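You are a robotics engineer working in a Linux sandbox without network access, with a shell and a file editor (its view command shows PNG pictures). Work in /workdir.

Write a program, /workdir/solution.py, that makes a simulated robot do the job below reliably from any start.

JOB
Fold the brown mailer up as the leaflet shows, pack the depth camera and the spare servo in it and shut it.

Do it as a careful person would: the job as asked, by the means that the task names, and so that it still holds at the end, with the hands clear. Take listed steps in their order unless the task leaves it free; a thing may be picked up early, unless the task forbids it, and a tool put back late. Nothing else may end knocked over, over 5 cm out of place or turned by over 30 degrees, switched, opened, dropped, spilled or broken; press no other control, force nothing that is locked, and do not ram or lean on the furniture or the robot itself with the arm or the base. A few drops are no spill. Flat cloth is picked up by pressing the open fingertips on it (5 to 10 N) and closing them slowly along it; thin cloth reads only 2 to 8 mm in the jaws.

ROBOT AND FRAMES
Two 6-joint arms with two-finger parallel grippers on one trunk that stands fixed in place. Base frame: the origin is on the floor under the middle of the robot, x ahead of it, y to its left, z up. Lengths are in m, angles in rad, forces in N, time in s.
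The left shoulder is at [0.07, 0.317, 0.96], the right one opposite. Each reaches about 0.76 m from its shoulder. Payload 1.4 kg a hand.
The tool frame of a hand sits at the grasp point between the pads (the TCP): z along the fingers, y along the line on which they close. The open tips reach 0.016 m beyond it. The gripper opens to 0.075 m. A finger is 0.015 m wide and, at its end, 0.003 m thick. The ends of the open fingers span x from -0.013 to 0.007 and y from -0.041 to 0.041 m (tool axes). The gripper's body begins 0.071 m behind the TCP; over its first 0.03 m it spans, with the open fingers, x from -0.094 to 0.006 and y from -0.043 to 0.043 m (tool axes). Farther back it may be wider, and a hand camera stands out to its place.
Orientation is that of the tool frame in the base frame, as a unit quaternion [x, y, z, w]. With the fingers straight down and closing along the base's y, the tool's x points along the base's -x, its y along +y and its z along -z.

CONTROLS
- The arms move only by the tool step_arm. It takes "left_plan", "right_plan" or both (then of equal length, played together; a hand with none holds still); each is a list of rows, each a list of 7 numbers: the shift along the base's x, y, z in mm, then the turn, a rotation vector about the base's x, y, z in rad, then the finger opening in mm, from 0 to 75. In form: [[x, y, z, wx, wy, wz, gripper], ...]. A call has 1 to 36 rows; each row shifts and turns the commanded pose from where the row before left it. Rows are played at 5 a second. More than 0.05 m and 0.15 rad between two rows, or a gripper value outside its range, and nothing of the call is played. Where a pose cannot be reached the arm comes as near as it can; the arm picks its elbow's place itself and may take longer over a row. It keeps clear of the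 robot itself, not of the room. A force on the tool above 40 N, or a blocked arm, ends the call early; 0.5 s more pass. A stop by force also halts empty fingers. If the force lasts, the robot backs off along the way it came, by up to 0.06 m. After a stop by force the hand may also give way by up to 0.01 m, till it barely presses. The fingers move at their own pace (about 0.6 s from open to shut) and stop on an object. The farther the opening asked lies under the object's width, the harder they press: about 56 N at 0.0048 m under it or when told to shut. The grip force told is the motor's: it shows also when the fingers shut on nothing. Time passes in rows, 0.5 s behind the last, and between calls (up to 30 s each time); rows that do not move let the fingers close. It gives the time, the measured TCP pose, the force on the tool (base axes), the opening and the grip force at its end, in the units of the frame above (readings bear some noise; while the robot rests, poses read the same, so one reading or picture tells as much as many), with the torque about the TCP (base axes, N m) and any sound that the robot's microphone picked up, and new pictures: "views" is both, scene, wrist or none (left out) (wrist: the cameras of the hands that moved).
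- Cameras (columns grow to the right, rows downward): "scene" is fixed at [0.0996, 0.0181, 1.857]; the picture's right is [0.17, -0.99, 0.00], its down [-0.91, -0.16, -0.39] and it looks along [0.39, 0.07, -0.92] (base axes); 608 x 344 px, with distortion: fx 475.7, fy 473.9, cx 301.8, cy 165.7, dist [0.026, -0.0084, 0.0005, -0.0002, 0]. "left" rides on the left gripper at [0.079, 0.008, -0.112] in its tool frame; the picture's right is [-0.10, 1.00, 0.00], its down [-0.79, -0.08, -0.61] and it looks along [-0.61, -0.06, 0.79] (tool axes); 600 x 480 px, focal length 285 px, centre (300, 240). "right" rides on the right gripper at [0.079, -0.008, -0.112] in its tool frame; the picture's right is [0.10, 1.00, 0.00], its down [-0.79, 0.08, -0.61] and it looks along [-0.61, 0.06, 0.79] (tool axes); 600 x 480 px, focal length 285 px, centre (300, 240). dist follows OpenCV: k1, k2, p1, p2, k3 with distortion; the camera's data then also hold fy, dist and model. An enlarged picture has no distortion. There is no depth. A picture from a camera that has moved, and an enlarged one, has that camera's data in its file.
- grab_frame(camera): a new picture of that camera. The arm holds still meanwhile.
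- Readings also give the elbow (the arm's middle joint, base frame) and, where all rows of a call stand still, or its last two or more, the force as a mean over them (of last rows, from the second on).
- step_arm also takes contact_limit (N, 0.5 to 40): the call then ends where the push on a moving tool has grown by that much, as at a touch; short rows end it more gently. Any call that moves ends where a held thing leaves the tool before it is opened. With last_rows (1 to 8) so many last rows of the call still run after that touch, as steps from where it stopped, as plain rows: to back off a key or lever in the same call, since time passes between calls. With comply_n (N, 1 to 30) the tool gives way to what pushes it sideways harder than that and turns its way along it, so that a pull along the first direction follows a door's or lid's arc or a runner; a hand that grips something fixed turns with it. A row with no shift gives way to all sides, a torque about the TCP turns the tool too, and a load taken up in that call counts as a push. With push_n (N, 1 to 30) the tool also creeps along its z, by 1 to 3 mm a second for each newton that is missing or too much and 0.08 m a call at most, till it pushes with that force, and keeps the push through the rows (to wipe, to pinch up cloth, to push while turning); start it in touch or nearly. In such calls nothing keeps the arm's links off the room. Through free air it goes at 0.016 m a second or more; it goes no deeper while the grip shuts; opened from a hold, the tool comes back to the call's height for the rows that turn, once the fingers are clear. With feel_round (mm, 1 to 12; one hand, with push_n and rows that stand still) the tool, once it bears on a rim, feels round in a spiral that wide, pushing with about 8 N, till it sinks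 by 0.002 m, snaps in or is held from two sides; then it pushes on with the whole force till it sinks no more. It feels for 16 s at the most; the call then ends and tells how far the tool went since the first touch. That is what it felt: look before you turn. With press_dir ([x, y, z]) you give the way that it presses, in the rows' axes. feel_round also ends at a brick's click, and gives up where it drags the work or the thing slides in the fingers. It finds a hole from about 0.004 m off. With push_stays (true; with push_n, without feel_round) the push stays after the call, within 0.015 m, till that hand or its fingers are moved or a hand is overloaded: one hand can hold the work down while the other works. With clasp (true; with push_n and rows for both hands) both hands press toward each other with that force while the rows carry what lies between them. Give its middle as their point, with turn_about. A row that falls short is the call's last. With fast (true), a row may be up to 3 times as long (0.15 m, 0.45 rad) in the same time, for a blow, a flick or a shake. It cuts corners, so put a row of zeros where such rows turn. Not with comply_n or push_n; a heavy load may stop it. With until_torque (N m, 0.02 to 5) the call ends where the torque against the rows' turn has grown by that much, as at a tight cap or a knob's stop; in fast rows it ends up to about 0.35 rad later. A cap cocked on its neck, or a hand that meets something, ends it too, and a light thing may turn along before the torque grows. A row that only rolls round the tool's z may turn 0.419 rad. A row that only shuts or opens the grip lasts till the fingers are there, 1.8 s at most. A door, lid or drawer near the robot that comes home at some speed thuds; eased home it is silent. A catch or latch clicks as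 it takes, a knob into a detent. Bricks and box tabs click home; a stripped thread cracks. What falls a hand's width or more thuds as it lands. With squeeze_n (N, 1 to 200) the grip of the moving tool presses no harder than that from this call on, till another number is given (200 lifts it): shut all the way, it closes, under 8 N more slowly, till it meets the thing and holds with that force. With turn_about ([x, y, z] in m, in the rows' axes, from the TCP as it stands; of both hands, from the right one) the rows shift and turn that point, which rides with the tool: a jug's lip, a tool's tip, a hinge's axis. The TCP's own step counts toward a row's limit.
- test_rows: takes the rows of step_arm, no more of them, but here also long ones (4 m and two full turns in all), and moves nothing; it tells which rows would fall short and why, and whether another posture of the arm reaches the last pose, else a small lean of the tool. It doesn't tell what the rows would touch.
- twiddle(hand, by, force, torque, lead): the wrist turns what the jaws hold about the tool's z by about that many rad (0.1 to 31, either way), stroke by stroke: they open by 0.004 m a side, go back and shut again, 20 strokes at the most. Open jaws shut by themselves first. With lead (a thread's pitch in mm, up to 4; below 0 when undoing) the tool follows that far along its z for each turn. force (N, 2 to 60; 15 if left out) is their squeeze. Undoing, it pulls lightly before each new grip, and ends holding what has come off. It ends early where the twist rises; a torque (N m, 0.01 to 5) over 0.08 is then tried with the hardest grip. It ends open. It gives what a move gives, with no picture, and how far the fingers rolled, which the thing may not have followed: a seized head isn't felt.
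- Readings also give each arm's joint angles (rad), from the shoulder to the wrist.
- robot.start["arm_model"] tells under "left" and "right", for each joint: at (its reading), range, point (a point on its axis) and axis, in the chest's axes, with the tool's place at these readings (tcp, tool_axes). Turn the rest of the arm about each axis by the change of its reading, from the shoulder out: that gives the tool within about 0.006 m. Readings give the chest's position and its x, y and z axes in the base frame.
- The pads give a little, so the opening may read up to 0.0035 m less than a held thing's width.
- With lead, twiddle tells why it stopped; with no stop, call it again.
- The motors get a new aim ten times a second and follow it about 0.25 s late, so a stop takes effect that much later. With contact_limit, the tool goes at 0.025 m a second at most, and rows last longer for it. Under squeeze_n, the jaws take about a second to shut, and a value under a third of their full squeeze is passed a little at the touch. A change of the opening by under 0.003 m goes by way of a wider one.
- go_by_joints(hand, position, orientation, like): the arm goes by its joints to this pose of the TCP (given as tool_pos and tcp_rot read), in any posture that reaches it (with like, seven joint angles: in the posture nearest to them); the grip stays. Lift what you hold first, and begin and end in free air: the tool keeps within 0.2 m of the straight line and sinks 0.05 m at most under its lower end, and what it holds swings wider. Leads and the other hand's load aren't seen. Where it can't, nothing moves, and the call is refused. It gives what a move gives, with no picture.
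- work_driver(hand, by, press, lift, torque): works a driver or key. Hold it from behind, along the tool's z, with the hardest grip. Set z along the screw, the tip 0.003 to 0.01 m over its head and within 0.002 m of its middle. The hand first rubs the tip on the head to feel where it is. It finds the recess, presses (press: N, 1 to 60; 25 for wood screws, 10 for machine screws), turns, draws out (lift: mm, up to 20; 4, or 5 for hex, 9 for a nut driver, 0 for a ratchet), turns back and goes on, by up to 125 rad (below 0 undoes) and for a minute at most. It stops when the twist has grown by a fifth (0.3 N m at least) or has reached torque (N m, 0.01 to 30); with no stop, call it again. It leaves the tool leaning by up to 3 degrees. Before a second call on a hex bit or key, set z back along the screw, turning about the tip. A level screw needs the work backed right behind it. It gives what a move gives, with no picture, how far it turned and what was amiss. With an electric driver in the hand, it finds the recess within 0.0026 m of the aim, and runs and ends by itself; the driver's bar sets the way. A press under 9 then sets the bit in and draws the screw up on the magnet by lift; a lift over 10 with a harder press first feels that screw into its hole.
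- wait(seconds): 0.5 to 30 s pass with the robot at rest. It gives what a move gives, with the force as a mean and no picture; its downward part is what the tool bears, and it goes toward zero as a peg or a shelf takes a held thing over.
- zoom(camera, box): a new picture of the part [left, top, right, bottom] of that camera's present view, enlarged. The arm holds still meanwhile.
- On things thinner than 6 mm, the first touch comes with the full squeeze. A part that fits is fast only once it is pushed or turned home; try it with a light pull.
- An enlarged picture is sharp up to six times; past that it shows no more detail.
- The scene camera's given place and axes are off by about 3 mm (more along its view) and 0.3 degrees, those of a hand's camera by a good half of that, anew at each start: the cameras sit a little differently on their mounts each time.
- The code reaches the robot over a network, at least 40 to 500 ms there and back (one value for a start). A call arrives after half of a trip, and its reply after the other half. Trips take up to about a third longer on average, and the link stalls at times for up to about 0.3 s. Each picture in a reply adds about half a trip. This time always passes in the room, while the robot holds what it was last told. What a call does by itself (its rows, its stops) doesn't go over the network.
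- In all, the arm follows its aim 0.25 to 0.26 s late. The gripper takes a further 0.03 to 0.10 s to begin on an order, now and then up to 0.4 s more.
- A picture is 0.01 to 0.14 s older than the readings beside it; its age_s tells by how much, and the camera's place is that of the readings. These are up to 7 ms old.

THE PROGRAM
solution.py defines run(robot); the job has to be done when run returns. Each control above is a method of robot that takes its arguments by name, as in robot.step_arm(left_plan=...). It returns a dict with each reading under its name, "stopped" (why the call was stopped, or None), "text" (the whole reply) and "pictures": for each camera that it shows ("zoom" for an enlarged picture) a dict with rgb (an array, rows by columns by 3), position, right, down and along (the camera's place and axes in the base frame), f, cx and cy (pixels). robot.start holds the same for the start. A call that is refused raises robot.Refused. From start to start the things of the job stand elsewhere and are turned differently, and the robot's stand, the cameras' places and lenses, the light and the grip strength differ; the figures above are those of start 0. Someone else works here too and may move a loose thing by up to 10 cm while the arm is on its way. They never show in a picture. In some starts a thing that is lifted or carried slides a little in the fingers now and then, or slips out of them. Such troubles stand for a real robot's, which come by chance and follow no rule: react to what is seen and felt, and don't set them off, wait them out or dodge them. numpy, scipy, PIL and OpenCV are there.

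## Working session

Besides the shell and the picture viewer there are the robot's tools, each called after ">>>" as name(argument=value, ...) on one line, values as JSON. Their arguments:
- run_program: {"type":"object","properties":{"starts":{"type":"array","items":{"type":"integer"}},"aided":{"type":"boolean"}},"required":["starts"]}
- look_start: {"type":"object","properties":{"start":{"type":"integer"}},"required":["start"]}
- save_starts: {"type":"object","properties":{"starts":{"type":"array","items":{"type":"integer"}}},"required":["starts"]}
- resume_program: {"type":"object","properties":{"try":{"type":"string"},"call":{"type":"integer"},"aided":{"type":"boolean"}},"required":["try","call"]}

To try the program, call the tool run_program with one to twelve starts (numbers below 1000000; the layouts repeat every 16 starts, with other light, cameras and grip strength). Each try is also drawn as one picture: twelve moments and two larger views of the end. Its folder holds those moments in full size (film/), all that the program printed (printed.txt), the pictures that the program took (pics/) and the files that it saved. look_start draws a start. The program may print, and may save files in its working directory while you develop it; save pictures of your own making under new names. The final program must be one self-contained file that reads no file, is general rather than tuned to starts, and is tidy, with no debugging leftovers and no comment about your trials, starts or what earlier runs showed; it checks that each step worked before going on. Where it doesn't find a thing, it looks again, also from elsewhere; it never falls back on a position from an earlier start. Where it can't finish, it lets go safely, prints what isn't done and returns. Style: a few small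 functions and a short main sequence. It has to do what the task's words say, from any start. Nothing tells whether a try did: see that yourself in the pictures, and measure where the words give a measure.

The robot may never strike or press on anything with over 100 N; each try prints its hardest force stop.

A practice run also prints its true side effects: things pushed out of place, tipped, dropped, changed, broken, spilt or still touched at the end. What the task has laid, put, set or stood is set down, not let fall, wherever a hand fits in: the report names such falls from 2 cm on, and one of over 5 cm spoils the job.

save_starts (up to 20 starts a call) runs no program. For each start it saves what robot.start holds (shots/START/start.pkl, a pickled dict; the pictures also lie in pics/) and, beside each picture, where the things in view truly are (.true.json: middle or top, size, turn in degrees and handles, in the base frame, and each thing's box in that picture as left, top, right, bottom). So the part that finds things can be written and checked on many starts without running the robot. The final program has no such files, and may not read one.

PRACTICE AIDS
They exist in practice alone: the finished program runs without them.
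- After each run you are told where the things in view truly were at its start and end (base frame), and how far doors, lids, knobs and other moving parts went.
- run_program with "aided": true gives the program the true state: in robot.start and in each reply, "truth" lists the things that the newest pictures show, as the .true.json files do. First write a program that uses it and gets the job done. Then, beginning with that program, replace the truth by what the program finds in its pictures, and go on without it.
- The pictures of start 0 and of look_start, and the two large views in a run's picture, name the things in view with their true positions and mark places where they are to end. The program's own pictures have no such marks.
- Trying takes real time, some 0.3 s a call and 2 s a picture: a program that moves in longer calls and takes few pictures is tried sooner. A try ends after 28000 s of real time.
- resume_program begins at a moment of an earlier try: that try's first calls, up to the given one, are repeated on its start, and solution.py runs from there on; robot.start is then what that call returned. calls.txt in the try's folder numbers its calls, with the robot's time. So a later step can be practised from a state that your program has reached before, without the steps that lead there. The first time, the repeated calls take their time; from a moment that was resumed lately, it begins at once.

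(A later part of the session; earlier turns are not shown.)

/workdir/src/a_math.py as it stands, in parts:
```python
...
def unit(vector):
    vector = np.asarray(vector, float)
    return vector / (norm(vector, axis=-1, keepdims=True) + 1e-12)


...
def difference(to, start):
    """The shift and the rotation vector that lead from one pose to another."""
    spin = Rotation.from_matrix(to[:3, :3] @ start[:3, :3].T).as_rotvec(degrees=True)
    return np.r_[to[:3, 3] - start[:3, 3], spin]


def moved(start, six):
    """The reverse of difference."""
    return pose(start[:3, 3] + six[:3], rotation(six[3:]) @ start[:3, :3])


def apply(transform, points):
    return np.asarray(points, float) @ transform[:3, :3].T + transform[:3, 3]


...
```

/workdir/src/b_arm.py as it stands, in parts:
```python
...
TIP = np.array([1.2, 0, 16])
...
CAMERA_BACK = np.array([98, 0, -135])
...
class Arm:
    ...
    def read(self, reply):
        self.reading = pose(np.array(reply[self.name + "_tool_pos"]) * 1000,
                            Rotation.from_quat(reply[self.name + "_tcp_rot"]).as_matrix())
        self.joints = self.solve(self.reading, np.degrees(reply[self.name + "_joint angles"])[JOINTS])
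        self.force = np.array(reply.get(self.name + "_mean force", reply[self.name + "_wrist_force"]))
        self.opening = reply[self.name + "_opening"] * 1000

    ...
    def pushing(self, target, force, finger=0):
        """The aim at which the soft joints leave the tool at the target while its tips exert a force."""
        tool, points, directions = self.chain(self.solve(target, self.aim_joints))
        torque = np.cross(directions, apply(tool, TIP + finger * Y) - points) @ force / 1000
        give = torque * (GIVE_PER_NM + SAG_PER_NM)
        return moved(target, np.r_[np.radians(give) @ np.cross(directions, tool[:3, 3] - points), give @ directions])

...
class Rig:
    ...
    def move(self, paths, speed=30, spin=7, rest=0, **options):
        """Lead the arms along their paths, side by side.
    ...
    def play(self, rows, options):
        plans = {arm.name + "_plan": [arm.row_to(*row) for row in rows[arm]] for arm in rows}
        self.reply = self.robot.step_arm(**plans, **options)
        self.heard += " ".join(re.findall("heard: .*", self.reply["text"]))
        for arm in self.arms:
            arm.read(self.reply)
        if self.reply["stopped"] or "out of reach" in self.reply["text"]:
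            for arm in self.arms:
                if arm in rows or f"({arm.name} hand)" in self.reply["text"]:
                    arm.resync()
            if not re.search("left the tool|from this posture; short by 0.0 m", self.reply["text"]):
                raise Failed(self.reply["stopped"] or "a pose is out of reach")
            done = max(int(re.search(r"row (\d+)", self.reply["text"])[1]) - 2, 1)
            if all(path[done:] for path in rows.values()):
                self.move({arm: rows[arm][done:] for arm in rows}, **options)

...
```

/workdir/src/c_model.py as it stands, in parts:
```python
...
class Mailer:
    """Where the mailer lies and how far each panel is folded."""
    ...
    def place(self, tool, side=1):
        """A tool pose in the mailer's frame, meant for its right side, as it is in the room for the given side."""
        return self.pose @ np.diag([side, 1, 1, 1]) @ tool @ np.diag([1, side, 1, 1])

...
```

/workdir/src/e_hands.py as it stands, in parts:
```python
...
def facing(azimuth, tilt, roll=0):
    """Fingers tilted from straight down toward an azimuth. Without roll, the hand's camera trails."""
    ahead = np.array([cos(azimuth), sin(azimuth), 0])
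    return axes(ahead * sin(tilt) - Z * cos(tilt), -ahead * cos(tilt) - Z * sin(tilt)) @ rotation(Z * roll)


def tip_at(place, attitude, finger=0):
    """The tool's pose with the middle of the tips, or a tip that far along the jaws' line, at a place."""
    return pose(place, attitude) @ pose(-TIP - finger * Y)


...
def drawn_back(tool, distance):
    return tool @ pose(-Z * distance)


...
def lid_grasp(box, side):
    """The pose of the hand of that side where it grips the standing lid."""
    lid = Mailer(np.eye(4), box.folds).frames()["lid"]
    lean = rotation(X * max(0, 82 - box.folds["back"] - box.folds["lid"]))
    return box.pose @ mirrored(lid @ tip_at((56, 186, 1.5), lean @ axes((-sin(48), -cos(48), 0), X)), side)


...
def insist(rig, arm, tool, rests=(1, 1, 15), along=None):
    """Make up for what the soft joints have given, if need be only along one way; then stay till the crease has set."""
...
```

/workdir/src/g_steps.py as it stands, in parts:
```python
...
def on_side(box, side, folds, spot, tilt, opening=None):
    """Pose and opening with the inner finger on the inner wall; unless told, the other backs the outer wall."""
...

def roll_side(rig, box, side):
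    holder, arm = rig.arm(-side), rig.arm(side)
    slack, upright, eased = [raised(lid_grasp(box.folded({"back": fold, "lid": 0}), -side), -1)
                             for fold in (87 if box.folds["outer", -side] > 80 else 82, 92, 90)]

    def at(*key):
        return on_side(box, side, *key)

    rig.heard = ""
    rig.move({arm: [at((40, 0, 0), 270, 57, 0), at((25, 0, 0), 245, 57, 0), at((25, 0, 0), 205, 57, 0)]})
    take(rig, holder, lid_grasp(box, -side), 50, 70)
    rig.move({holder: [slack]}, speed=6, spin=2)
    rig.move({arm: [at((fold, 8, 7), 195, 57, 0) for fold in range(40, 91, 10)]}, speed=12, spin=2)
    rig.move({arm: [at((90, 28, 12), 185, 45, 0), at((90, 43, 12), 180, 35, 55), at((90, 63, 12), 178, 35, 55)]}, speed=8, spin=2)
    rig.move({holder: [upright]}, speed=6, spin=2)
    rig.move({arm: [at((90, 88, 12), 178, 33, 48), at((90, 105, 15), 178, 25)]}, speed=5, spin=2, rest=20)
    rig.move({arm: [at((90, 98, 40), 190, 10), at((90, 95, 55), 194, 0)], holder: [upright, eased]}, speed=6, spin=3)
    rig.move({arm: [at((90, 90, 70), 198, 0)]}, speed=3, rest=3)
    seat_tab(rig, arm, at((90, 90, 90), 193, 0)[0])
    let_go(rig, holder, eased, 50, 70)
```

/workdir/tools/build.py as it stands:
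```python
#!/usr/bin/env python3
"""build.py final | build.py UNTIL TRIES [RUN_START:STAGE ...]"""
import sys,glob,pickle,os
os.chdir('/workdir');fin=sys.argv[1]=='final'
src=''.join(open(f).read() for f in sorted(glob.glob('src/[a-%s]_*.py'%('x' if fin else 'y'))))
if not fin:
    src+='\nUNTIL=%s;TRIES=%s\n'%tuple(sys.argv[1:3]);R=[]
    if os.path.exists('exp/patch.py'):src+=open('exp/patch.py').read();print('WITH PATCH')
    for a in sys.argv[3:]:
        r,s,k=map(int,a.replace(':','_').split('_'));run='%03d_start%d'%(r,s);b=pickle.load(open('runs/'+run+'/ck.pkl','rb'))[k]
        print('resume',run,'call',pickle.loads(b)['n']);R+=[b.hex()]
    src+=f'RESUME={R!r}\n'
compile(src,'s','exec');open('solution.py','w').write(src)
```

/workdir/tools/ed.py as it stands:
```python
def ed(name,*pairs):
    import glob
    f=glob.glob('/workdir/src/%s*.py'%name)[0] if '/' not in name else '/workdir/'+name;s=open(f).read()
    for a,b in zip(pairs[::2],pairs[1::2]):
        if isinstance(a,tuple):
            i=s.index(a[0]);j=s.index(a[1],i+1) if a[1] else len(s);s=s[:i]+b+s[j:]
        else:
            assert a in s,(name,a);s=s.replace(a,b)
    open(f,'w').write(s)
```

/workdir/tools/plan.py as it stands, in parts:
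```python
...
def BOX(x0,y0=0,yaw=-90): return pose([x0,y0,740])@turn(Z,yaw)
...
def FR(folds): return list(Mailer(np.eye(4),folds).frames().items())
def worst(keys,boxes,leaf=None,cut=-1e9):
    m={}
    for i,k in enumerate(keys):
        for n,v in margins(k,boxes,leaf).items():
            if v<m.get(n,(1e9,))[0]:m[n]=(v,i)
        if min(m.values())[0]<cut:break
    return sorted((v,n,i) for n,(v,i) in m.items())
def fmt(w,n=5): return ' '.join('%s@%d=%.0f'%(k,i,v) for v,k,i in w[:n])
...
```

```bash
cd /workdir && python3 - <<'E'
exec(open('tools/ed.py').read())
ed('g_steps','''def roll_side(rig, box, side):''','''def press_home(rig, box, side):
    """Press the rolled wall's top level, so that its tab sits deep in the floor."""
    arm, tool = rig.arm(side), box.place(tip_at((78.5, -12, 66), facing(90, 36)), side)
    rig.move({arm: [(drawn_back(tool, 20), 0)]}, rest=2)
    insist(rig, arm, drawn_back(tool, 20), [1])
    tool = drawn_back(arm.aim, -20)
    rig.move({arm: [tool, arm.pushing(tool, 16 * unit(tool[:3, 2] - Z))]}, speed=4, rest=10)
    rig.move({arm: [tool, drawn_back(tool, 40)]}, speed=10)


def roll_side(rig, box, side):''','''193, 0)[0])
''','''193, 0)[0])
    press_home(rig, box, side)
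''')
E
python3 - <<'E'
exec(open('/workdir/tools/lib.py').read())
T=on_side(Mailer(np.eye(4)),1,(90,90,90),193,0)[0];print(apply(T,TIP),apply(drawn_back(T,70),TIP))
E
python3 tools/build.py 11 2 61_64:9 61_57:9 61_63:9
```

```text
[79.7 -5.  20.4] [ 79.7 -46.1  77. ]
resume 061_start64 call 302
resume 061_start57 call 304
resume 061_start63 call 275
```

>>> resume_program(try="061_start64", call=302, aided=true)

```text
start 64: the program ran to its end; ended at 857 s after 58 calls; force stops 0; side effects: none; picture: runs/062_start64/film.png
truly, at the start (base frame, m): brown mailer middle [0.511, 0.291, 0.741], turned -170.0 degrees; depth camera middle [0.492, -0.146, 0.749], turned -164.0 degrees; brown mailer inside top [0.512, 0.287, 0.743], turned -170.0 degrees; spare servo middle [0.487, 0.512, 0.75], turned 156.0 degrees; brown mailer right front ear middle [0.397, 0.353, 0.741], turned to -0.0 degrees (shut 90.0, open 0.0); brown mailer right inner wall middle [0.333, 0.26, 0.741], turned to -0.0 degrees (shut 90.0, open 0.0); brown mailer right wall top middle [0.365, 0.266, 0.741], turned to -0.0 degrees (shut 90.0, open 0.0); brown mailer right outer wall middle [0.399, 0.272, 0.741], turned to -0.0 degrees (shut 90.0, open 0.0); brown mailer front wall middle [0.498, 0.371, 0.741], turned to 0.0 degrees (shut 90.0, open 0.0)
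truly, at the end (base frame, m): brown mailer middle [0.411, -0.007, 0.741], turned -89.0 degrees; depth camera middle [0.381, -0.405, 0.749], turned -180.0 degrees; brown mailer inside top [0.415, -0.007, 0.743], turned -89.0 degrees; spare servo middle [0.487, 0.512, 0.75], turned 156.0 degrees; brown mailer left lid wing middle [0.467, 0.088, 0.852], turned to 0.5 degrees (shut 90.0, open 0.0); brown mailer right lid wing middle [0.47, -0.1, 0.852], turned to 0.1 degrees (shut 90.0, open 0.0); brown mailer right wall top middle [0.412, -0.087, 0.803], turned to 79.9 degrees (shut 90.0, open 0.0); brown mailer left wall top middle [0.41, 0.073, 0.803], turned to 89.8 degrees (shut 90.0, open 0.0); brown mailer tuck flap middle [0.466, -0.006, 0.929], turned to 9.8 degrees (shut 90.0, open 0.0); brown mailer right outer wall middle [0.412, -0.09, 0.772], turned to 89.6 degrees (shut 90.0, open 0.0); brown mailer left outer wall middle [0.41, 0.077, 0.772], turned to 89.5 degrees (shut 90.0, open 0.0); brown mailer right front ear middle [0.38, -0.087, 0.773], turned to 89.4 degrees (shut 90.0, open 0.0); brown mailer right inner wall middle [0.412, -0.083, 0.774], turned to 99.4 degrees (shut 90.0, open 0.0); brown mailer left front ear middle [0.378, 0.073, 0.773], turned to 89.4 degrees (shut 90.0, open 0.0); brown mailer left inner wall middle [0.41, 0.07, 0.773], turned to 89.6 degrees (shut 90.0, open 0.0); brown mailer right back ear middle [0.444, -0.087, 0.772], turned to 89.4 degrees (shut 90.0, open 0.0)
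truly, parts that move: brown mailer right front ear turns from 90 (shut) to 0 (open) degrees: -0 at the start, -16.2 to 168.4 on the way, 89.4 at the end; brown mailer right inner wall turns from 90 (shut) to 0 (open) degrees: -0 at the start, -0.1 to 112.4 on the way, 99.4 at the end; brown mailer right wall top turns from 90 (shut) to 0 (open) degrees: -0 at the start, -0.1 to 91.9 on the way, 79.9 at the end; brown mailer right outer wall turns from 90 (shut) to 0 (open) degrees: -0 at the start, -0.1 to 92.1 on the way, 89.6 at the end; brown mailer front wall turns from 90 (shut) to 0 (open) degrees: 0 at the start, 0 to 142.3 on the way, 83.8 at the end; brown mailer right back ear turns from 90 (shut) to 0 (open) degrees: 0 at the start, -9.2 to 150.7 on the way, 89.4 at the end; brown mailer right lid wing turns from 90 (shut) to 0 (open) degrees: 0 at the start, 0 to 0.5 on the way, 0.1 at the end; brown mailer back wall turns from 90 (shut) to 0 (open) degrees: -0 at the start, -0.1 to 140.5 on the way, 85.6 at the end
```

```bash
cd /workdir && d=$(ls -d runs/* | tail -1); echo $d; grep -v "observe\|roll_side\|take" $d/moves.txt | cut -c1-140
```

```text
runs/062_start64
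314 !! stopped in row 3 (right hand): the held thing left the tool; the commanded pose is now the measured one
315 play r(75 4 22)g20.1 Ri=90 Rt=79
315 seat_tab r(75 4 22)g20.1
316 seat_tab r(78 3 22)g8.4 Ri=112 Ro=90 Rt=68
317 seat_tab r(78 3 22)g8.7
318 !! heard: click
318 seat_tab r(79 0 13)F(-1 -1 17)g9.1 Ri=100 Rt=80
319 seat_tab r(80 1 14)g30.0
320 seat_tab r(78 -40 77)g30.0
321 press_hom r(80 -18 83)
322 insist r(79 -21 83)
323 press_hom r(82 -15 62)F(-0 -9 26) lid=5
324 press_hom r(77 -36 96)
325 let_go l(-57 55 137)g50.5 flap=10 lid=3
326 let_go l(-110 60 180)g50.5 B=86
330  see (413 -5 -89) e(2 2 0) mf0.00 B=86/85 Ro=94/90
331 _ l(-189 3 197)g72.6
331 == 10 roll the side walls in t=782
343 !! stopped in row 3 (left hand): the held thing left the tool; the commanded pose is now the measured one
344 play l(-78 -0 20)g20.1 LB=89 LF=89 Li=89 Lo=89 Lt=80
344 seat_tab l(-78 -0 20)g20.1
345 seat_tab l(-81 -1 20)g8.4 Li=112 Lt=68
346 seat_tab l(-82 -0 20)g8.7
347 !! heard: click
347 seat_tab l(-83 -3 12)F(1 -2 17)g9.1 Li=100 Lt=80
348 seat_tab l(-83 -3 13)g30.0
349 seat_tab l(-77 -41 77)g30.0
350 press_hom l(-81 -21 83)
351 insist l(-80 -21 83)
352 press_hom l(-84 -15 62)F(-2 -10 24) Li=90 Lo=90 Lt=90
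353 press_hom l(-77 -33 96)
354 let_go r(54 56 139)g49.4 flap=10 lid=3
355 let_go r(107 60 181)g49.4
359  see (413 -7 -89) e(2 0 0) mf0.00 B=85/85 Lo=89/90
360 _ l(-194 -0 196)
360 == 11 roll the side walls in t=857
end t=857
```

```bash
cd /workdir && cat > /tmp/a.py <<'E'
exec(open('/workdir/tools/plan.py').read())
base={'front':89,'back':90,'lid':0,'flap':12}
for s in(-1,1):base.update({('wing',s):0,('outer',s):90,('top',s):80,('inner',s):99,('back ear',s):90,('front ear',s):90})
F=FR(base);L=lid_grasp(Mailer(np.eye(4),base),-1);S=drawn_back(on_side(Mailer(np.eye(4)),1,(90,90,90),193,0)[0],70)
for att in((90,36,-90),(90,25,-90),(90,36,-60),(90,36,60),(90,25,60),(90,25,90),(90,20,-60)):
    T=tip_at((76.5,-14,68),facing(*att));U=drawn_back(T,20)
    K=[(F,{1:(t,0,{'x':0,('top',1):10,('inner',1):10,('outer',1):10}),-1:(L,3,{'lid':70,('wing',-1):70})}) for t in(T,U,moved(S,difference(U,S)/2),drawn_back(T,40))]
    w=[a for a in worst(K,[BOX(385),BOX(430)],185) if 'face' not in a[1] and a[1][0]!='L'];print(att,fmt(w,5),apply(T,CAMERA_BACK))
E
python3 /tmp/a.py
```

```text
(90, 36, -90) R(top,1)@0=28 R(inner,1)@0=32 Rfront@0=34 R(outer,1)@0=34 R(frontear,1)@0=36 [ 173.3 -102.8  190.2]
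(90, 25, -90) Rflap@2=31 R(top,1)@0=32 arms@0=33 R(inner,1)@0=36 R(frontear,1)@0=37 [173.3 -77.8 204.9]
(90, 36, -60) R(top,1)@0=24 R(inner,1)@0=27 R(frontear,1)@0=29 R(outer,1)@0=32 Rbody@2=33 [ 160.3 -141.9  161.7]
(90, 36, 60) Rj6@3=21 R(top,1)@0=24 R(inner,1)@0=27 R(frontear,1)@0=33 Rfront@0=34 [  -7.3 -141.9  161.7]
(90, 25, 60) Rj6@3=23 R(top,1)@0=31 R(wing,1)@0=32 Rflap@2=33 R(inner,1)@0=33 [  -7.3 -121.7  184.4]
(90, 25, 90) Rj6@3=-9 R(top,1)@0=32 R(inner,1)@0=36 R(frontear,1)@0=37 R(outer,1)@0=40 [-20.3 -77.8 204.9]
(90, 20, -60) Rflap@0=8 arms@0=10 Rlid@0=12 Rwrist@0=31 R(top,1)@0=32 [ 160.3 -111.1  193.3]
```

```bash
cd /workdir && python3 - <<'E'
exec(open('tools/ed.py').read())
ed('g_steps','tip_at((78.5, -12, 66), facing(90, 36))','tip_at((76.5, -14, 67), facing(90, 34, -90))','16 * unit(tool[:3, 2] - Z)','14 * unit(tool[:3, 2] - Z)')
E
python3 tools/build.py 11 2 61_64:9 61_57:9 61_63:9 >/dev/null
```

```text
(no output)
```

>>> resume_program(try="061_start64", call=302, aided=true)

```text
start 64: the program ran to its end; ended at 876 s after 58 calls; force stops 0; side effects: none; picture: runs/063_start64/film.png
truly, at the start (base frame, m): brown mailer middle [0.511, 0.291, 0.741], turned -170.0 degrees; depth camera middle [0.492, -0.146, 0.749], turned -164.0 degrees; brown mailer inside top [0.512, 0.287, 0.743], turned -170.0 degrees; spare servo middle [0.487, 0.512, 0.75], turned 156.0 degrees; brown mailer right front ear middle [0.397, 0.353, 0.741], turned to -0.0 degrees (shut 90.0, open 0.0); brown mailer right inner wall middle [0.333, 0.26, 0.741], turned to -0.0 degrees (shut 90.0, open 0.0); brown mailer right wall top middle [0.365, 0.266, 0.741], turned to -0.0 degrees (shut 90.0, open 0.0); brown mailer right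 outer wall middle [0.399, 0.272, 0.741], turned to -0.0 degrees (shut 90.0, open 0.0); brown mailer front wall middle [0.498, 0.371, 0.741], turned to 0.0 degrees (shut 90.0, open 0.0)
truly, at the end (base frame, m): brown mailer middle [0.411, -0.011, 0.741], turned -89.0 degrees; depth camera middle [0.381, -0.405, 0.749], turned -180.0 degrees; brown mailer inside top [0.415, -0.01, 0.743], turned -89.0 degrees; spare servo middle [0.487, 0.512, 0.75], turned 156.0 degrees; brown mailer left lid wing middle [0.462, 0.084, 0.852], turned to 0.3 degrees (shut 90.0, open 0.0); brown mailer right lid wing middle [0.465, -0.104, 0.852], turned to -0.1 degrees (shut 90.0, open 0.0); brown mailer left wall top middle [0.41, 0.07, 0.803], turned to 87.3 degrees (shut 90.0, open 0.0); brown mailer right wall top middle [0.412, -0.091, 0.803], turned to 83.6 degrees (shut 90.0, open 0.0); brown mailer tuck flap middle [0.457, -0.01, 0.929], turned to 9.5 degrees (shut 90.0, open 0.0); brown mailer left outer wall middle [0.409, 0.073, 0.772], turned to 89.5 degrees (shut 90.0, open 0.0); brown mailer right outer wall middle [0.412, -0.094, 0.772], turned to 89.5 degrees (shut 90.0, open 0.0); brown mailer right front ear middle [0.379, -0.091, 0.773], turned to 89.6 degrees (shut 90.0, open 0.0); brown mailer left front ear middle [0.377, 0.069, 0.773], turned to 89.4 degrees (shut 90.0, open 0.0); brown mailer left inner wall middle [0.41, 0.066, 0.773], turned to 92.1 degrees (shut 90.0, open 0.0); brown mailer right inner wall middle [0.412, -0.087, 0.774], turned to 95.7 degrees (shut 90.0, open 0.0); brown mailer left back ear middle [0.439, 0.07, 0.771], turned to 89.4 degrees (shut 90.0, open 0.0)
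truly, parts that move: brown mailer right front ear turns from 90 (shut) to 0 (open) degrees: -0 at the start, -0 to 106.1 on the way, 89.6 at the end; brown mailer right inner wall turns from 90 (shut) to 0 (open) degrees: -0 at the start, -0 to 111.9 on the way, 95.7 at the end; brown mailer right wall top turns from 90 (shut) to 0 (open) degrees: -0 at the start, -0 to 92.2 on the way, 83.6 at the end; brown mailer right outer wall turns from 90 (shut) to 0 (open) degrees: -0 at the start, -0 to 92.1 on the way, 89.5 at the end; brown mailer front wall turns from 90 (shut) to 0 (open) degrees: 0 at the start, 0 to 83.8 on the way, 83.2 at the end; brown mailer left inner wall turns from 90 (shut) to 0 (open) degrees: 1.4 at the start, 1.2 to 111.5 on the way, 92.1 at the end; brown mailer left lid wing turns from 90 (shut) to 0 (open) degrees: 0.6 at the start, 0.3 to 0.6 on the way, 0.3 at the end; brown mailer right lid wing turns from 90 (shut) to 0 (open) degrees: 0.5 at the start, -0.2 to 0.5 on the way, -0.1 at the end
```

```bash
cd /workdir && d=$(ls -d runs/* | tail -1); echo $d; grep -A6 "press_hom" $d/moves.txt | cut -c1-140
```

```text
runs/063_start64
324 press_hom r(74 -18 86)
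325 insist r(73 -20 83)
326 press_hom r(77 -12 62)F(0 -4 13) Ri=96 Rt=83
327 press_hom r(71 -29 98)
328 let_go l(-60 57 136)g49.8 flap=10
329 let_go l(-114 62 177)g49.8
330 observe l(-194 5 194) r(192 -6 199)
332  see (408 -9 -89) e(1 2 0) mf0.00 B=86/87 Ro=88/90
333 _ l(-194 5 194)
333 == 10 roll the side walls in t=800
--
351 press_hom l(-79 -26 82)
352 insist l(-78 -28 83)
353 press_hom l(-83 -20 61)F(0 -5 14) Li=92 Lt=87
354 press_hom l(-78 -38 98)
355 let_go r(57 51 139)g49.8 flap=10
356 let_go r(112 54 180)g49.8
357 observe l(-196 -0 194) r(189 -11 198)
359  see (412 -10 -89) e(1 1 0) mf0.00 B=88/88 Lo=88/90
360 _ l(-196 0 194)
360 == 11 roll the side walls in t=876
```

```bash
cd /workdir && python3 - <<'E'
exec(open('tools/ed.py').read())
ed('g_steps','tip_at((76.5, -14, 67)','tip_at((76, -14, 67)','14 * unit(tool[:3, 2] - Z)','19 * unit(tool[:3, 2] - Z)')
E
cat tools/build.py; cat src/a_math.py; sed -n 76,124p src/c_model.py; sed -n 110,270p src/d_vision.py; sed -n 32,72p src/g_steps.py
```

```text
#!/usr/bin/env python3
"""build.py final | build.py UNTIL TRIES [RUN_START:STAGE ...]"""
import sys,glob,pickle,os
os.chdir('/workdir');fin=sys.argv[1]=='final'
src=''.join(open(f).read() for f in sorted(glob.glob('src/[a-%s]_*.py'%('x' if fin else 'y'))))
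if not fin:
    src+='\nUNTIL=%s;TRIES=%s\n'%tuple(sys.argv[1:3]);R=[]
    if os.path.exists('exp/patch.py'):src+=open('exp/patch.py').read();print('WITH PATCH')
    for a in sys.argv[3:]:
        r,s,k=map(int,a.replace(':','_').split('_'));run='%03d_start%d'%(r,s);b=pickle.load(open('runs/'+run+'/ck.pkl','rb'))[k]
        print('resume',run,'call',pickle.loads(b)['n']);R+=[b.hex()]
    src+=f'RESUME={R!r}\n'
compile(src,'s','exec');open('solution.py','w').write(src)
"""Folds the mailer, packs the depth camera and the servo, and shuts the lid.

Lengths are in mm and angles in degrees. Poses are 4 x 4 matrices.
"""
import re
from collections import namedtuple
from contextlib import suppress
from itertools import pairwise, product

import cv2
import numpy as np
from scipy.optimize import least_squares
from scipy.spatial import cKDTree
from scipy.spatial.transform import Rotation

X, Y, Z = np.eye(3)
inv = np.linalg.inv
norm = np.linalg.norm


class Failed(Exception):
    """A step could not be done."""


# ---------------------------------------------------------------- geometry

def sin(degrees):
    return np.sin(np.radians(degrees))


def cos(degrees):
    return np.cos(np.radians(degrees))


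def heading(vector):
    return np.degrees(np.arctan2(vector[1], vector[0]))


def wrap(degrees, period=360):
    return (degrees + period / 2) % period - period / 2


def unit(vector):
    vector = np.asarray(vector, float)
    return vector / (norm(vector, axis=-1, keepdims=True) + 1e-12)


def pose(place=(0, 0, 0), rotation=np.eye(3)):
    result = np.eye(4)
    result[:3, :3], result[:3, 3] = rotation, place
    return result


def rotation(vector):
    """The rotation matrix of a rotation vector in degrees."""
    return cv2.Rodrigues(np.radians(np.asarray(vector, float)))[0]


def turn(axis, degrees, about=(0, 0, 0)):
    matrix = rotation(unit(axis) * degrees)
    return pose(about - matrix @ about, matrix)


def nudge(six):
    """The pose made of three shifts and a rotation vector."""
    return pose(six[:3], rotation(six[3:]))


def difference(to, start):
    """The shift and the rotation vector that lead from one pose to another."""
    spin = Rotation.from_matrix(to[:3, :3] @ start[:3, :3].T).as_rotvec(degrees=True)
    return np.r_[to[:3, 3] - start[:3, 3], spin]


def moved(start, six):
    """The reverse of difference."""
    return pose(start[:3, 3] + six[:3], rotation(six[3:]) @ start[:3, :3])


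def apply(transform, points):
    return np.asarray(points, float) @ transform[:3, :3].T + transform[:3, 3]


def axes(z, x):
    """The rotation whose z axis is z and whose x axis lies nearest to x."""
    z = unit(z)
    x = unit(x - z * (z @ x))
    return np.c_[x, np.cross(z, x), z]
class Mailer:
    """Where the mailer lies and how far each panel is folded."""

    def __init__(self, place, folds=()):
        self.pose = place
        self.folds = {**dict.fromkeys(NAMES[1:], 0.0), **dict(folds)}

    def folded(self, folds):
        return Mailer(self.pose, {**self.folds, **folds})

    def mirrored(self, side):
        """The mailer with the folds of the given side on its right."""
        return self.folded({(name[0], name[1] * side): fold for name, fold in self.folds.items() if type(name) is tuple})

    def place(self, tool, side=1):
        """A tool pose in the mailer's frame, meant for its right side, as it is in the room for the given side."""
        return self.pose @ np.diag([side, 1, 1, 1]) @ tool @ np.diag([1, side, 1, 1])

    def frames(self):
        """For each panel, the pose that takes points of the flat blank to where they are now."""
        frames = {"floor": self.pose}
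        for name in NAMES[1:]:
            parent, crease, away, _ = PANELS[name]
            frames[name] = frames[parent] @ turn((away[1], -away[0], 0), self.folds[name], crease + Z * CARD / 2)
        return frames

    def solids(self):
        """The corners of each panel."""
        return [apply(frame, CORNERS[name]) for name, frame in self.frames().items()]

    def middle(self):
        """The point on the table around which the card is spread."""
        return apply(self.pose, 40 * cos(self.folds["back"]) * Y)


def first_hit(frames, origin, rays, faces=(0, CARD)):
    """The number of the panel that each ray meets first, or -1, and how far along the ray that is."""
    start = np.einsum("pi,pij->pj", origin - frames[:, :3, 3], frames[:, :3, :3]).T[..., None]
    along = np.moveaxis(frames[:, :3, :3], 2, 0) @ rays.T
    distances = []
    for face in faces:
        distance = (face - start[2]) / (along[2] + 1e-12)
        column, row = (np.clip((start[axis] + along[axis] * distance - MAP_ORIGIN[axis]) * 2 + 0.5, 0, last).astype(int)
                       for axis, last in enumerate((879, 799)))
        met = PANEL_MAPS[np.arange(len(frames))[:, None], row, column] & (distance > 0)
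        distances.append(np.where(met, distance, np.inf))
    distances = np.min(distances, 0)
    nearest = distances.min(0)
    return np.where(nearest < np.inf, distances.argmin(0), -1), nearest

def slid(place, change):
    """A pose shifted over the table and turned about the vertical."""
    return moved(place, np.array([change[0], change[1], 0, 0, 0, change[2]]))


def settle(score, places, step):
    """The pose with the highest score that can be reached from any of the places."""
    tries = [(*climb(lambda change: score(slid(place, change)), np.diag((step, step, 8))), place) for place in places]
    _, change, place = max(tries, key=lambda result: result[0])
    return slid(place, change)


class Outline:
    """Those points of the mailer's rims that have no card behind them, and where a picture has them."""

    def __init__(self, view, mailer, reach):
        self.view, eye = view, view.pose[:3, 3]
        frames = np.array(list(mailer.frames().values()))
        upper = np.array([apply(inv(frame), eye)[2] > CARD / 2 for frame in frames])
        self.panel, self.point = RIM_PANEL, RIM_POINT + np.outer(upper[RIM_PANEL], Z * CARD)
        pixel = view.project(self.places(frames))
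        along = unit(view.project(self.places(frames, RIM_ALONG)) - pixel)
        normal = np.c_[along[:, 1], -along[:, 0]]
        normal *= np.sign(((view.project(self.places(frames, RIM_OUTWARD)) - pixel) * normal).sum(1))[:, None]
        other_face = view.project(self.places(frames, np.outer(1 - 2 * upper[RIM_PANEL], Z * CARD)))
        cut = np.clip(((other_face - pixel) * normal).sum(1), 0, 15)
        offset, kept = self.search(pixel, normal, cut, reach)
        kept &= first_hit(frames, eye, view.rays(pixel - 3 * normal))[0] == self.panel
        kept &= first_hit(frames, eye, view.rays(pixel + (cut + 5)[:, None] * normal))[0] < 0
        self.panel, self.point, self.normal = self.panel[kept], self.point[kept], normal[kept]
        self.pixel = (pixel + normal * offset[:, None])[kept]

    def places(self, frames, offset=0):
        frames = frames[self.panel]
        return np.einsum("nij,nj->ni", frames[:, :3, :3], self.point + offset) + frames[:, :3, 3]

    def search(self, pixel, normal, cut, reach):
        """Along each normal, the step from card to the background or to the dark cut edge before it."""
        view, steps = self.view, np.arange(-reach - 1, reach + 1.1, 0.5)
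        line = pixel[:, None] + normal[:, None] * steps[:, None]
        beyond = line + (cut + 4)[:, None, None] * normal[:, None]
        red, _, blue = np.moveaxis(sample(view.rgb, line), -1, 0)
        lit = sample(view.rgb, line - 2.5 * normal[:, None])[..., 0] > 1.25 * sample(view.rgb, beyond)[..., 0]
        fall = -np.where((cut[:, None] > 1.5) & lit, np.gradient(red, axis=1), np.gradient(1.5 * (red - blue), axis=1))
        fits = (sample(view.card, line - 2.5 * normal[:, None]) > 0) & (sample(view.card, beyond) < -0.5)
        best = (fall * fits)[:, 1:-1].argmax(1) + 1
        before, peak, after = (fall[np.arange(len(best)), best + shift] for shift in (-1, 0, 1))
        fine = np.clip((before - after) / np.minimum(2 * (before - 2 * peak + after), -1e-6), -1, 1)
        return steps[best] + fine / 2, (peak > 3) & fits[np.arange(len(best)), best]

    def misses(self, frames, place=None):
        return ((self.view.project(self.places(frames), place) - self.pixel) * self.normal).sum(1)


def agreement(mailer, views):
    solids = mailer.solids()
    return sum(view.covered(view.card, solids) for view in views)


def seek(mailer, views, shift=0, spin=0):
    """The mailer moved to where it covers most card, sought from starts up to a shift and a spin away."""
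    def score(place):
        return agreement(Mailer(place, mailer.folds), views)

    line = np.arange(-shift, shift + 1, 50)
    places = [slid(mailer.pose, change) for change in product(line, line, np.arange(-spin, spin + 1, 20))]
    return Mailer(settle(score, sorted(places, key=score)[-6:], 16), mailer.folds)


def evidence(mailer, views):
    frames = np.array(list(mailer.frames().values()))
    return agreement(mailer, views) + 8 * sum(view.rim_support(frames) for view in views)


# Changes of a mailer that are hard to tell from none, and so have to be tried together.
JOINT_CHANGES = [{"y": 1, "back": 0.4}, {"y": 1, "back": 0.4, "front": -1}, {"y": 1, "back": 1, "lid": -1, "front": -1},
                 {"back": 1, "lid": -1.5}, {"lid": 1, "flap": -1.5},
                 {("top", 1): 2, ("inner", 1): -2}, {("top", -1): 2, ("inner", -1): -2}]


def refine(mailer, views, expected, doubtful):
    """The mailer with its pose and folds as the pictures have them; without clear evidence, folded as expected."""
    def score(trial):
        return evidence(trial, views) - 15 * sum(abs(trial.folds[name] - expected[name]) ** 0.5 for name in expected)

    def changed(change):
        return Mailer(mailer.pose @ slid(np.eye(4), change), mailer.folds).folded(
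            {name: mailer.folds[name] + more for name, more in zip(loose[3:], change[3:])})

    for name in doubtful:
        mailer = max((mailer.folded({name: angle}) for angle in [mailer.folds[name], *range(-45, 126, 5)]), key=score)
    loose = ["x", "y", "yaw", *(name for name in NAMES[1:] if name in doubtful or name in NAMES[1:5] and expected["back"] > 30)]
    steps = [[step.get(name, 0) for name in loose] for step in JOINT_CHANGES if set(step) <= set(loose)]
    return changed(climb(lambda change: score(changed(change)), 3 * np.array([*np.eye(len(loose)), *steps]), 3)[1])


def interpret(mailer, views, doubtful):
    """The mailer as the pictures show it, and how badly that fits them. The search widens till it fits well."""
    anything = NAMES[1:] if mailer.folds["back"] > 30 else NAMES[1:5]
    best = mailer, 1
    for shift, spin, names in ((0, 0, doubtful), (200, 180, doubtful), (0, 0, anything)):
        seen = seek(best[0], views, shift, spin)
        for scanned in ((), names, names):
            seen = refine(seen, views, mailer.folds, scanned)
        misfit = np.mean([view.misfit(view.card, seen.solids()) for view in views])
        best = min(best, (seen, misfit), key=lambda result: result[1])
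        if misfit < 0.05:
            break
    return best


def locate_camera(view, blank):
    """Correct a view's pose by the blank's outline; give the matrix that weighs errors of that pose, or None."""
    start, solids, frames = view.pose, blank.solids(), np.array(list(blank.frames().values()))
    layer = np.where(view.foreign > 0, 0, view.card)
    change = np.r_[0, 0, 0, climb(lambda spin: view.covered(layer, solids, moved(start, np.r_[0, 0, 0, spin]))
                                  - 10 * spin @ spin, 2 * np.eye(3), 3)[1]]
    for reach in (30, 15, 8, 5, 4):
        view.pose = moved(start, change)
        outline = Outline(view, blank, reach)
        if len(outline.panel) < 40:
            return None
        fit = least_squares(lambda six: np.r_[outline.misses(frames, moved(start, six)), six[:3] / 30, six[3:] / 10],
                            change, loss="cauchy", f_scale=reach / 8)
        change = fit.x
    view.pose = moved(start, change)
    covariance = inv(fit.jac.T @ fit.jac) + np.diag([0.5, 0.5, 0.5, 0.12, 0.12, 0.12]) ** 2
    return inv(np.linalg.cholesky(covariance)) if np.median(abs(fit.fun)) < 0.45 else None


def learn_errors(arms, surveys):
    """Fit the arms' errors, and where the blank lay in each survey, to all sightings of it.

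    A sighting is an arm, its joint angles, its camera's pose relative to the blank and a weight matrix.
    Gives the blank's pose in the last survey, and how far each sighting in that survey is off.
    """
    def misses(values):
        errors, changes = values[:36].reshape(2, -1), values[36:].reshape(-1, 3)
        return np.concatenate([*errors / ERROR_SPREAD] + [
            weight @ difference(arm.true_camera(joints, errors[arms.index(arm)]), slid(place, change) @ seen)
            for (place, sightings), change in zip(surveys, changes) for arm, joints, seen, weight in sightings])

    fit = least_squares(misses, np.r_[arms[0].error, arms[1].error, np.zeros(3 * len(surveys))],
                        x_scale="jac", loss="soft_l1", f_scale=2.5, ftol=1e-4)
    for arm, error in zip(arms, fit.x[:36].reshape(2, -1)):
        arm.error, arm.aim = error, arm.true_pose(arm.aim_joints, error)
    place, sightings = surveys[-1]
    return slid(place, fit.x[-3:]), norm(fit.fun.reshape(-1, 6)[-len(sightings):], axis=1)


def free_strip(views, blank):
    """How far ahead of the robot the table begins, and how far it is free from there."""
    marks = np.arange(150, 760, 5)
    places = np.array([[(x, y, TABLE) for y in range(-140, 141, 5)] for x in marks])
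    bare = np.zeros(places.shape[:2])
    for view in views:
        free = (view.warmth < -0.5) | (cv2.dilate(view.mask(blank.solids()), np.ones((7, 7))) > 0)
        bare += sample(np.float32(2 * free - 1) * view.clear, view.project(places))
    balance = np.cumsum((bare > 0).sum(1) - 3 * (bare < 0).sum(1))
    return marks[balance[marks < 450].argmin()], marks[marks > 450][balance[marks > 450].argmax()]
    above, before, under = [box.place(tip_at((0, y, z), facing(270, 57, 90)), near)
                            for y, z in ((285, 50), (278, 5.5), (252, 5.5))]

    def by_flap(fold, bend, gap=0):
        folds = {"back": fold, "lid": bend, "flap": box.folds["flap"] + bend / 2}
        return box.place(touching(folds, "flap", (0, 253), facing(270, 57, 90), gap), near)

    def at(fold, gap=-2):
        tilt, way = np.interp(fold, (45, 90, 130), (78, 55, 35)), np.interp(fold, (45, 90), (122, 110))
        return on_panel(box, "back", fold, (0, way), facing(270, tilt, 90), gap, near)

    rig.move({pusher: [(above, 0), before]})
    hold_down(rig, holder, hold, 15)
    rig.move({pusher: [under]}, speed=5)
    rig.move({pusher: [by_flap(fold, min(fold * 0.8, 10)) for fold in range(5, 96, 5)]}, speed=15, rest=20)
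    rig.move({pusher: [by_flap(fold, 0, max(0, 15 - fold / 4)) for fold in range(100, 30, -10)]}, speed=25)
    rig.move({pusher: [drawn_back(at(43, 8), 60), at(43, 8)]})
    rig.move({pusher: [at(fold) for fold in np.linspace(50, 132, 9)]}, speed=12, rest=10)
    rig.move({holder: [hold, *way_out]}, speed=20)
    rig.move({pusher: [pusher.pushing(at(angle), -6 * Z)]}, speed=4)
    insist(rig, pusher, at(angle))
    rig.move({pusher: [at(fold, 0) for fold in np.arange(angle - 5, 75, -10)] + [at(72, 8), drawn_back(at(72, 8), 70)]}, speed=20)


def fold_front(rig, box, near, angle):
    holder, pusher, outward = rig.arm(near), rig.arm(-near), np.clip(368 - box.pose[0, 3], 0, 25)
    *way_in, hold = [box.place(tip_at(place - outward * X, rotation(6 * X) @ facing(180, 13, 3)), near)
                     for place in ((130, 130, 190), (150, 50, 190), (110, -25, 140), (35, 20, 4))]
    above, before, under = [box.place(tip_at((-22 - outward, y, z), facing(90, 57, -90)), near)
                            for y, z in ((-135, 50), (-122, 5.5), (-101, 5.5))]

    def at(fold, gap=-2):
        return on_panel(box, "front", fold, (-22 - outward, -102), facing(90, 57, -90), gap, near)

    rig.move({pusher: [(above, 0), before], holder: [(tool, 0) for tool in way_in]})
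    hold_down(rig, holder, hold, 16)
    rig.move({pusher: [under]}, speed=5)
    for folds, force in zip(np.array_split(np.linspace(20, angle, 13), 3), (16, 14, 11)):
        rig.move({pusher: [at(fold) for fold in folds], holder: [holder.pushing(hold, -force * Z)]}, speed=10)
    insist(rig, pusher, at(angle))
    rig.move({pusher: [at(fold, 0) for fold in np.arange(angle - 5, 75, -10)] + [at(72, 8), drawn_back(at(72, 8), 90)]}, speed=20)
```

```bash
cd /workdir && sed -i 's/self\.reply/reply/g' src/b_arm.py && grep -n "\.reply" src/*.py; python3 tools/build.py 17 4
```

```text
(no output)
```

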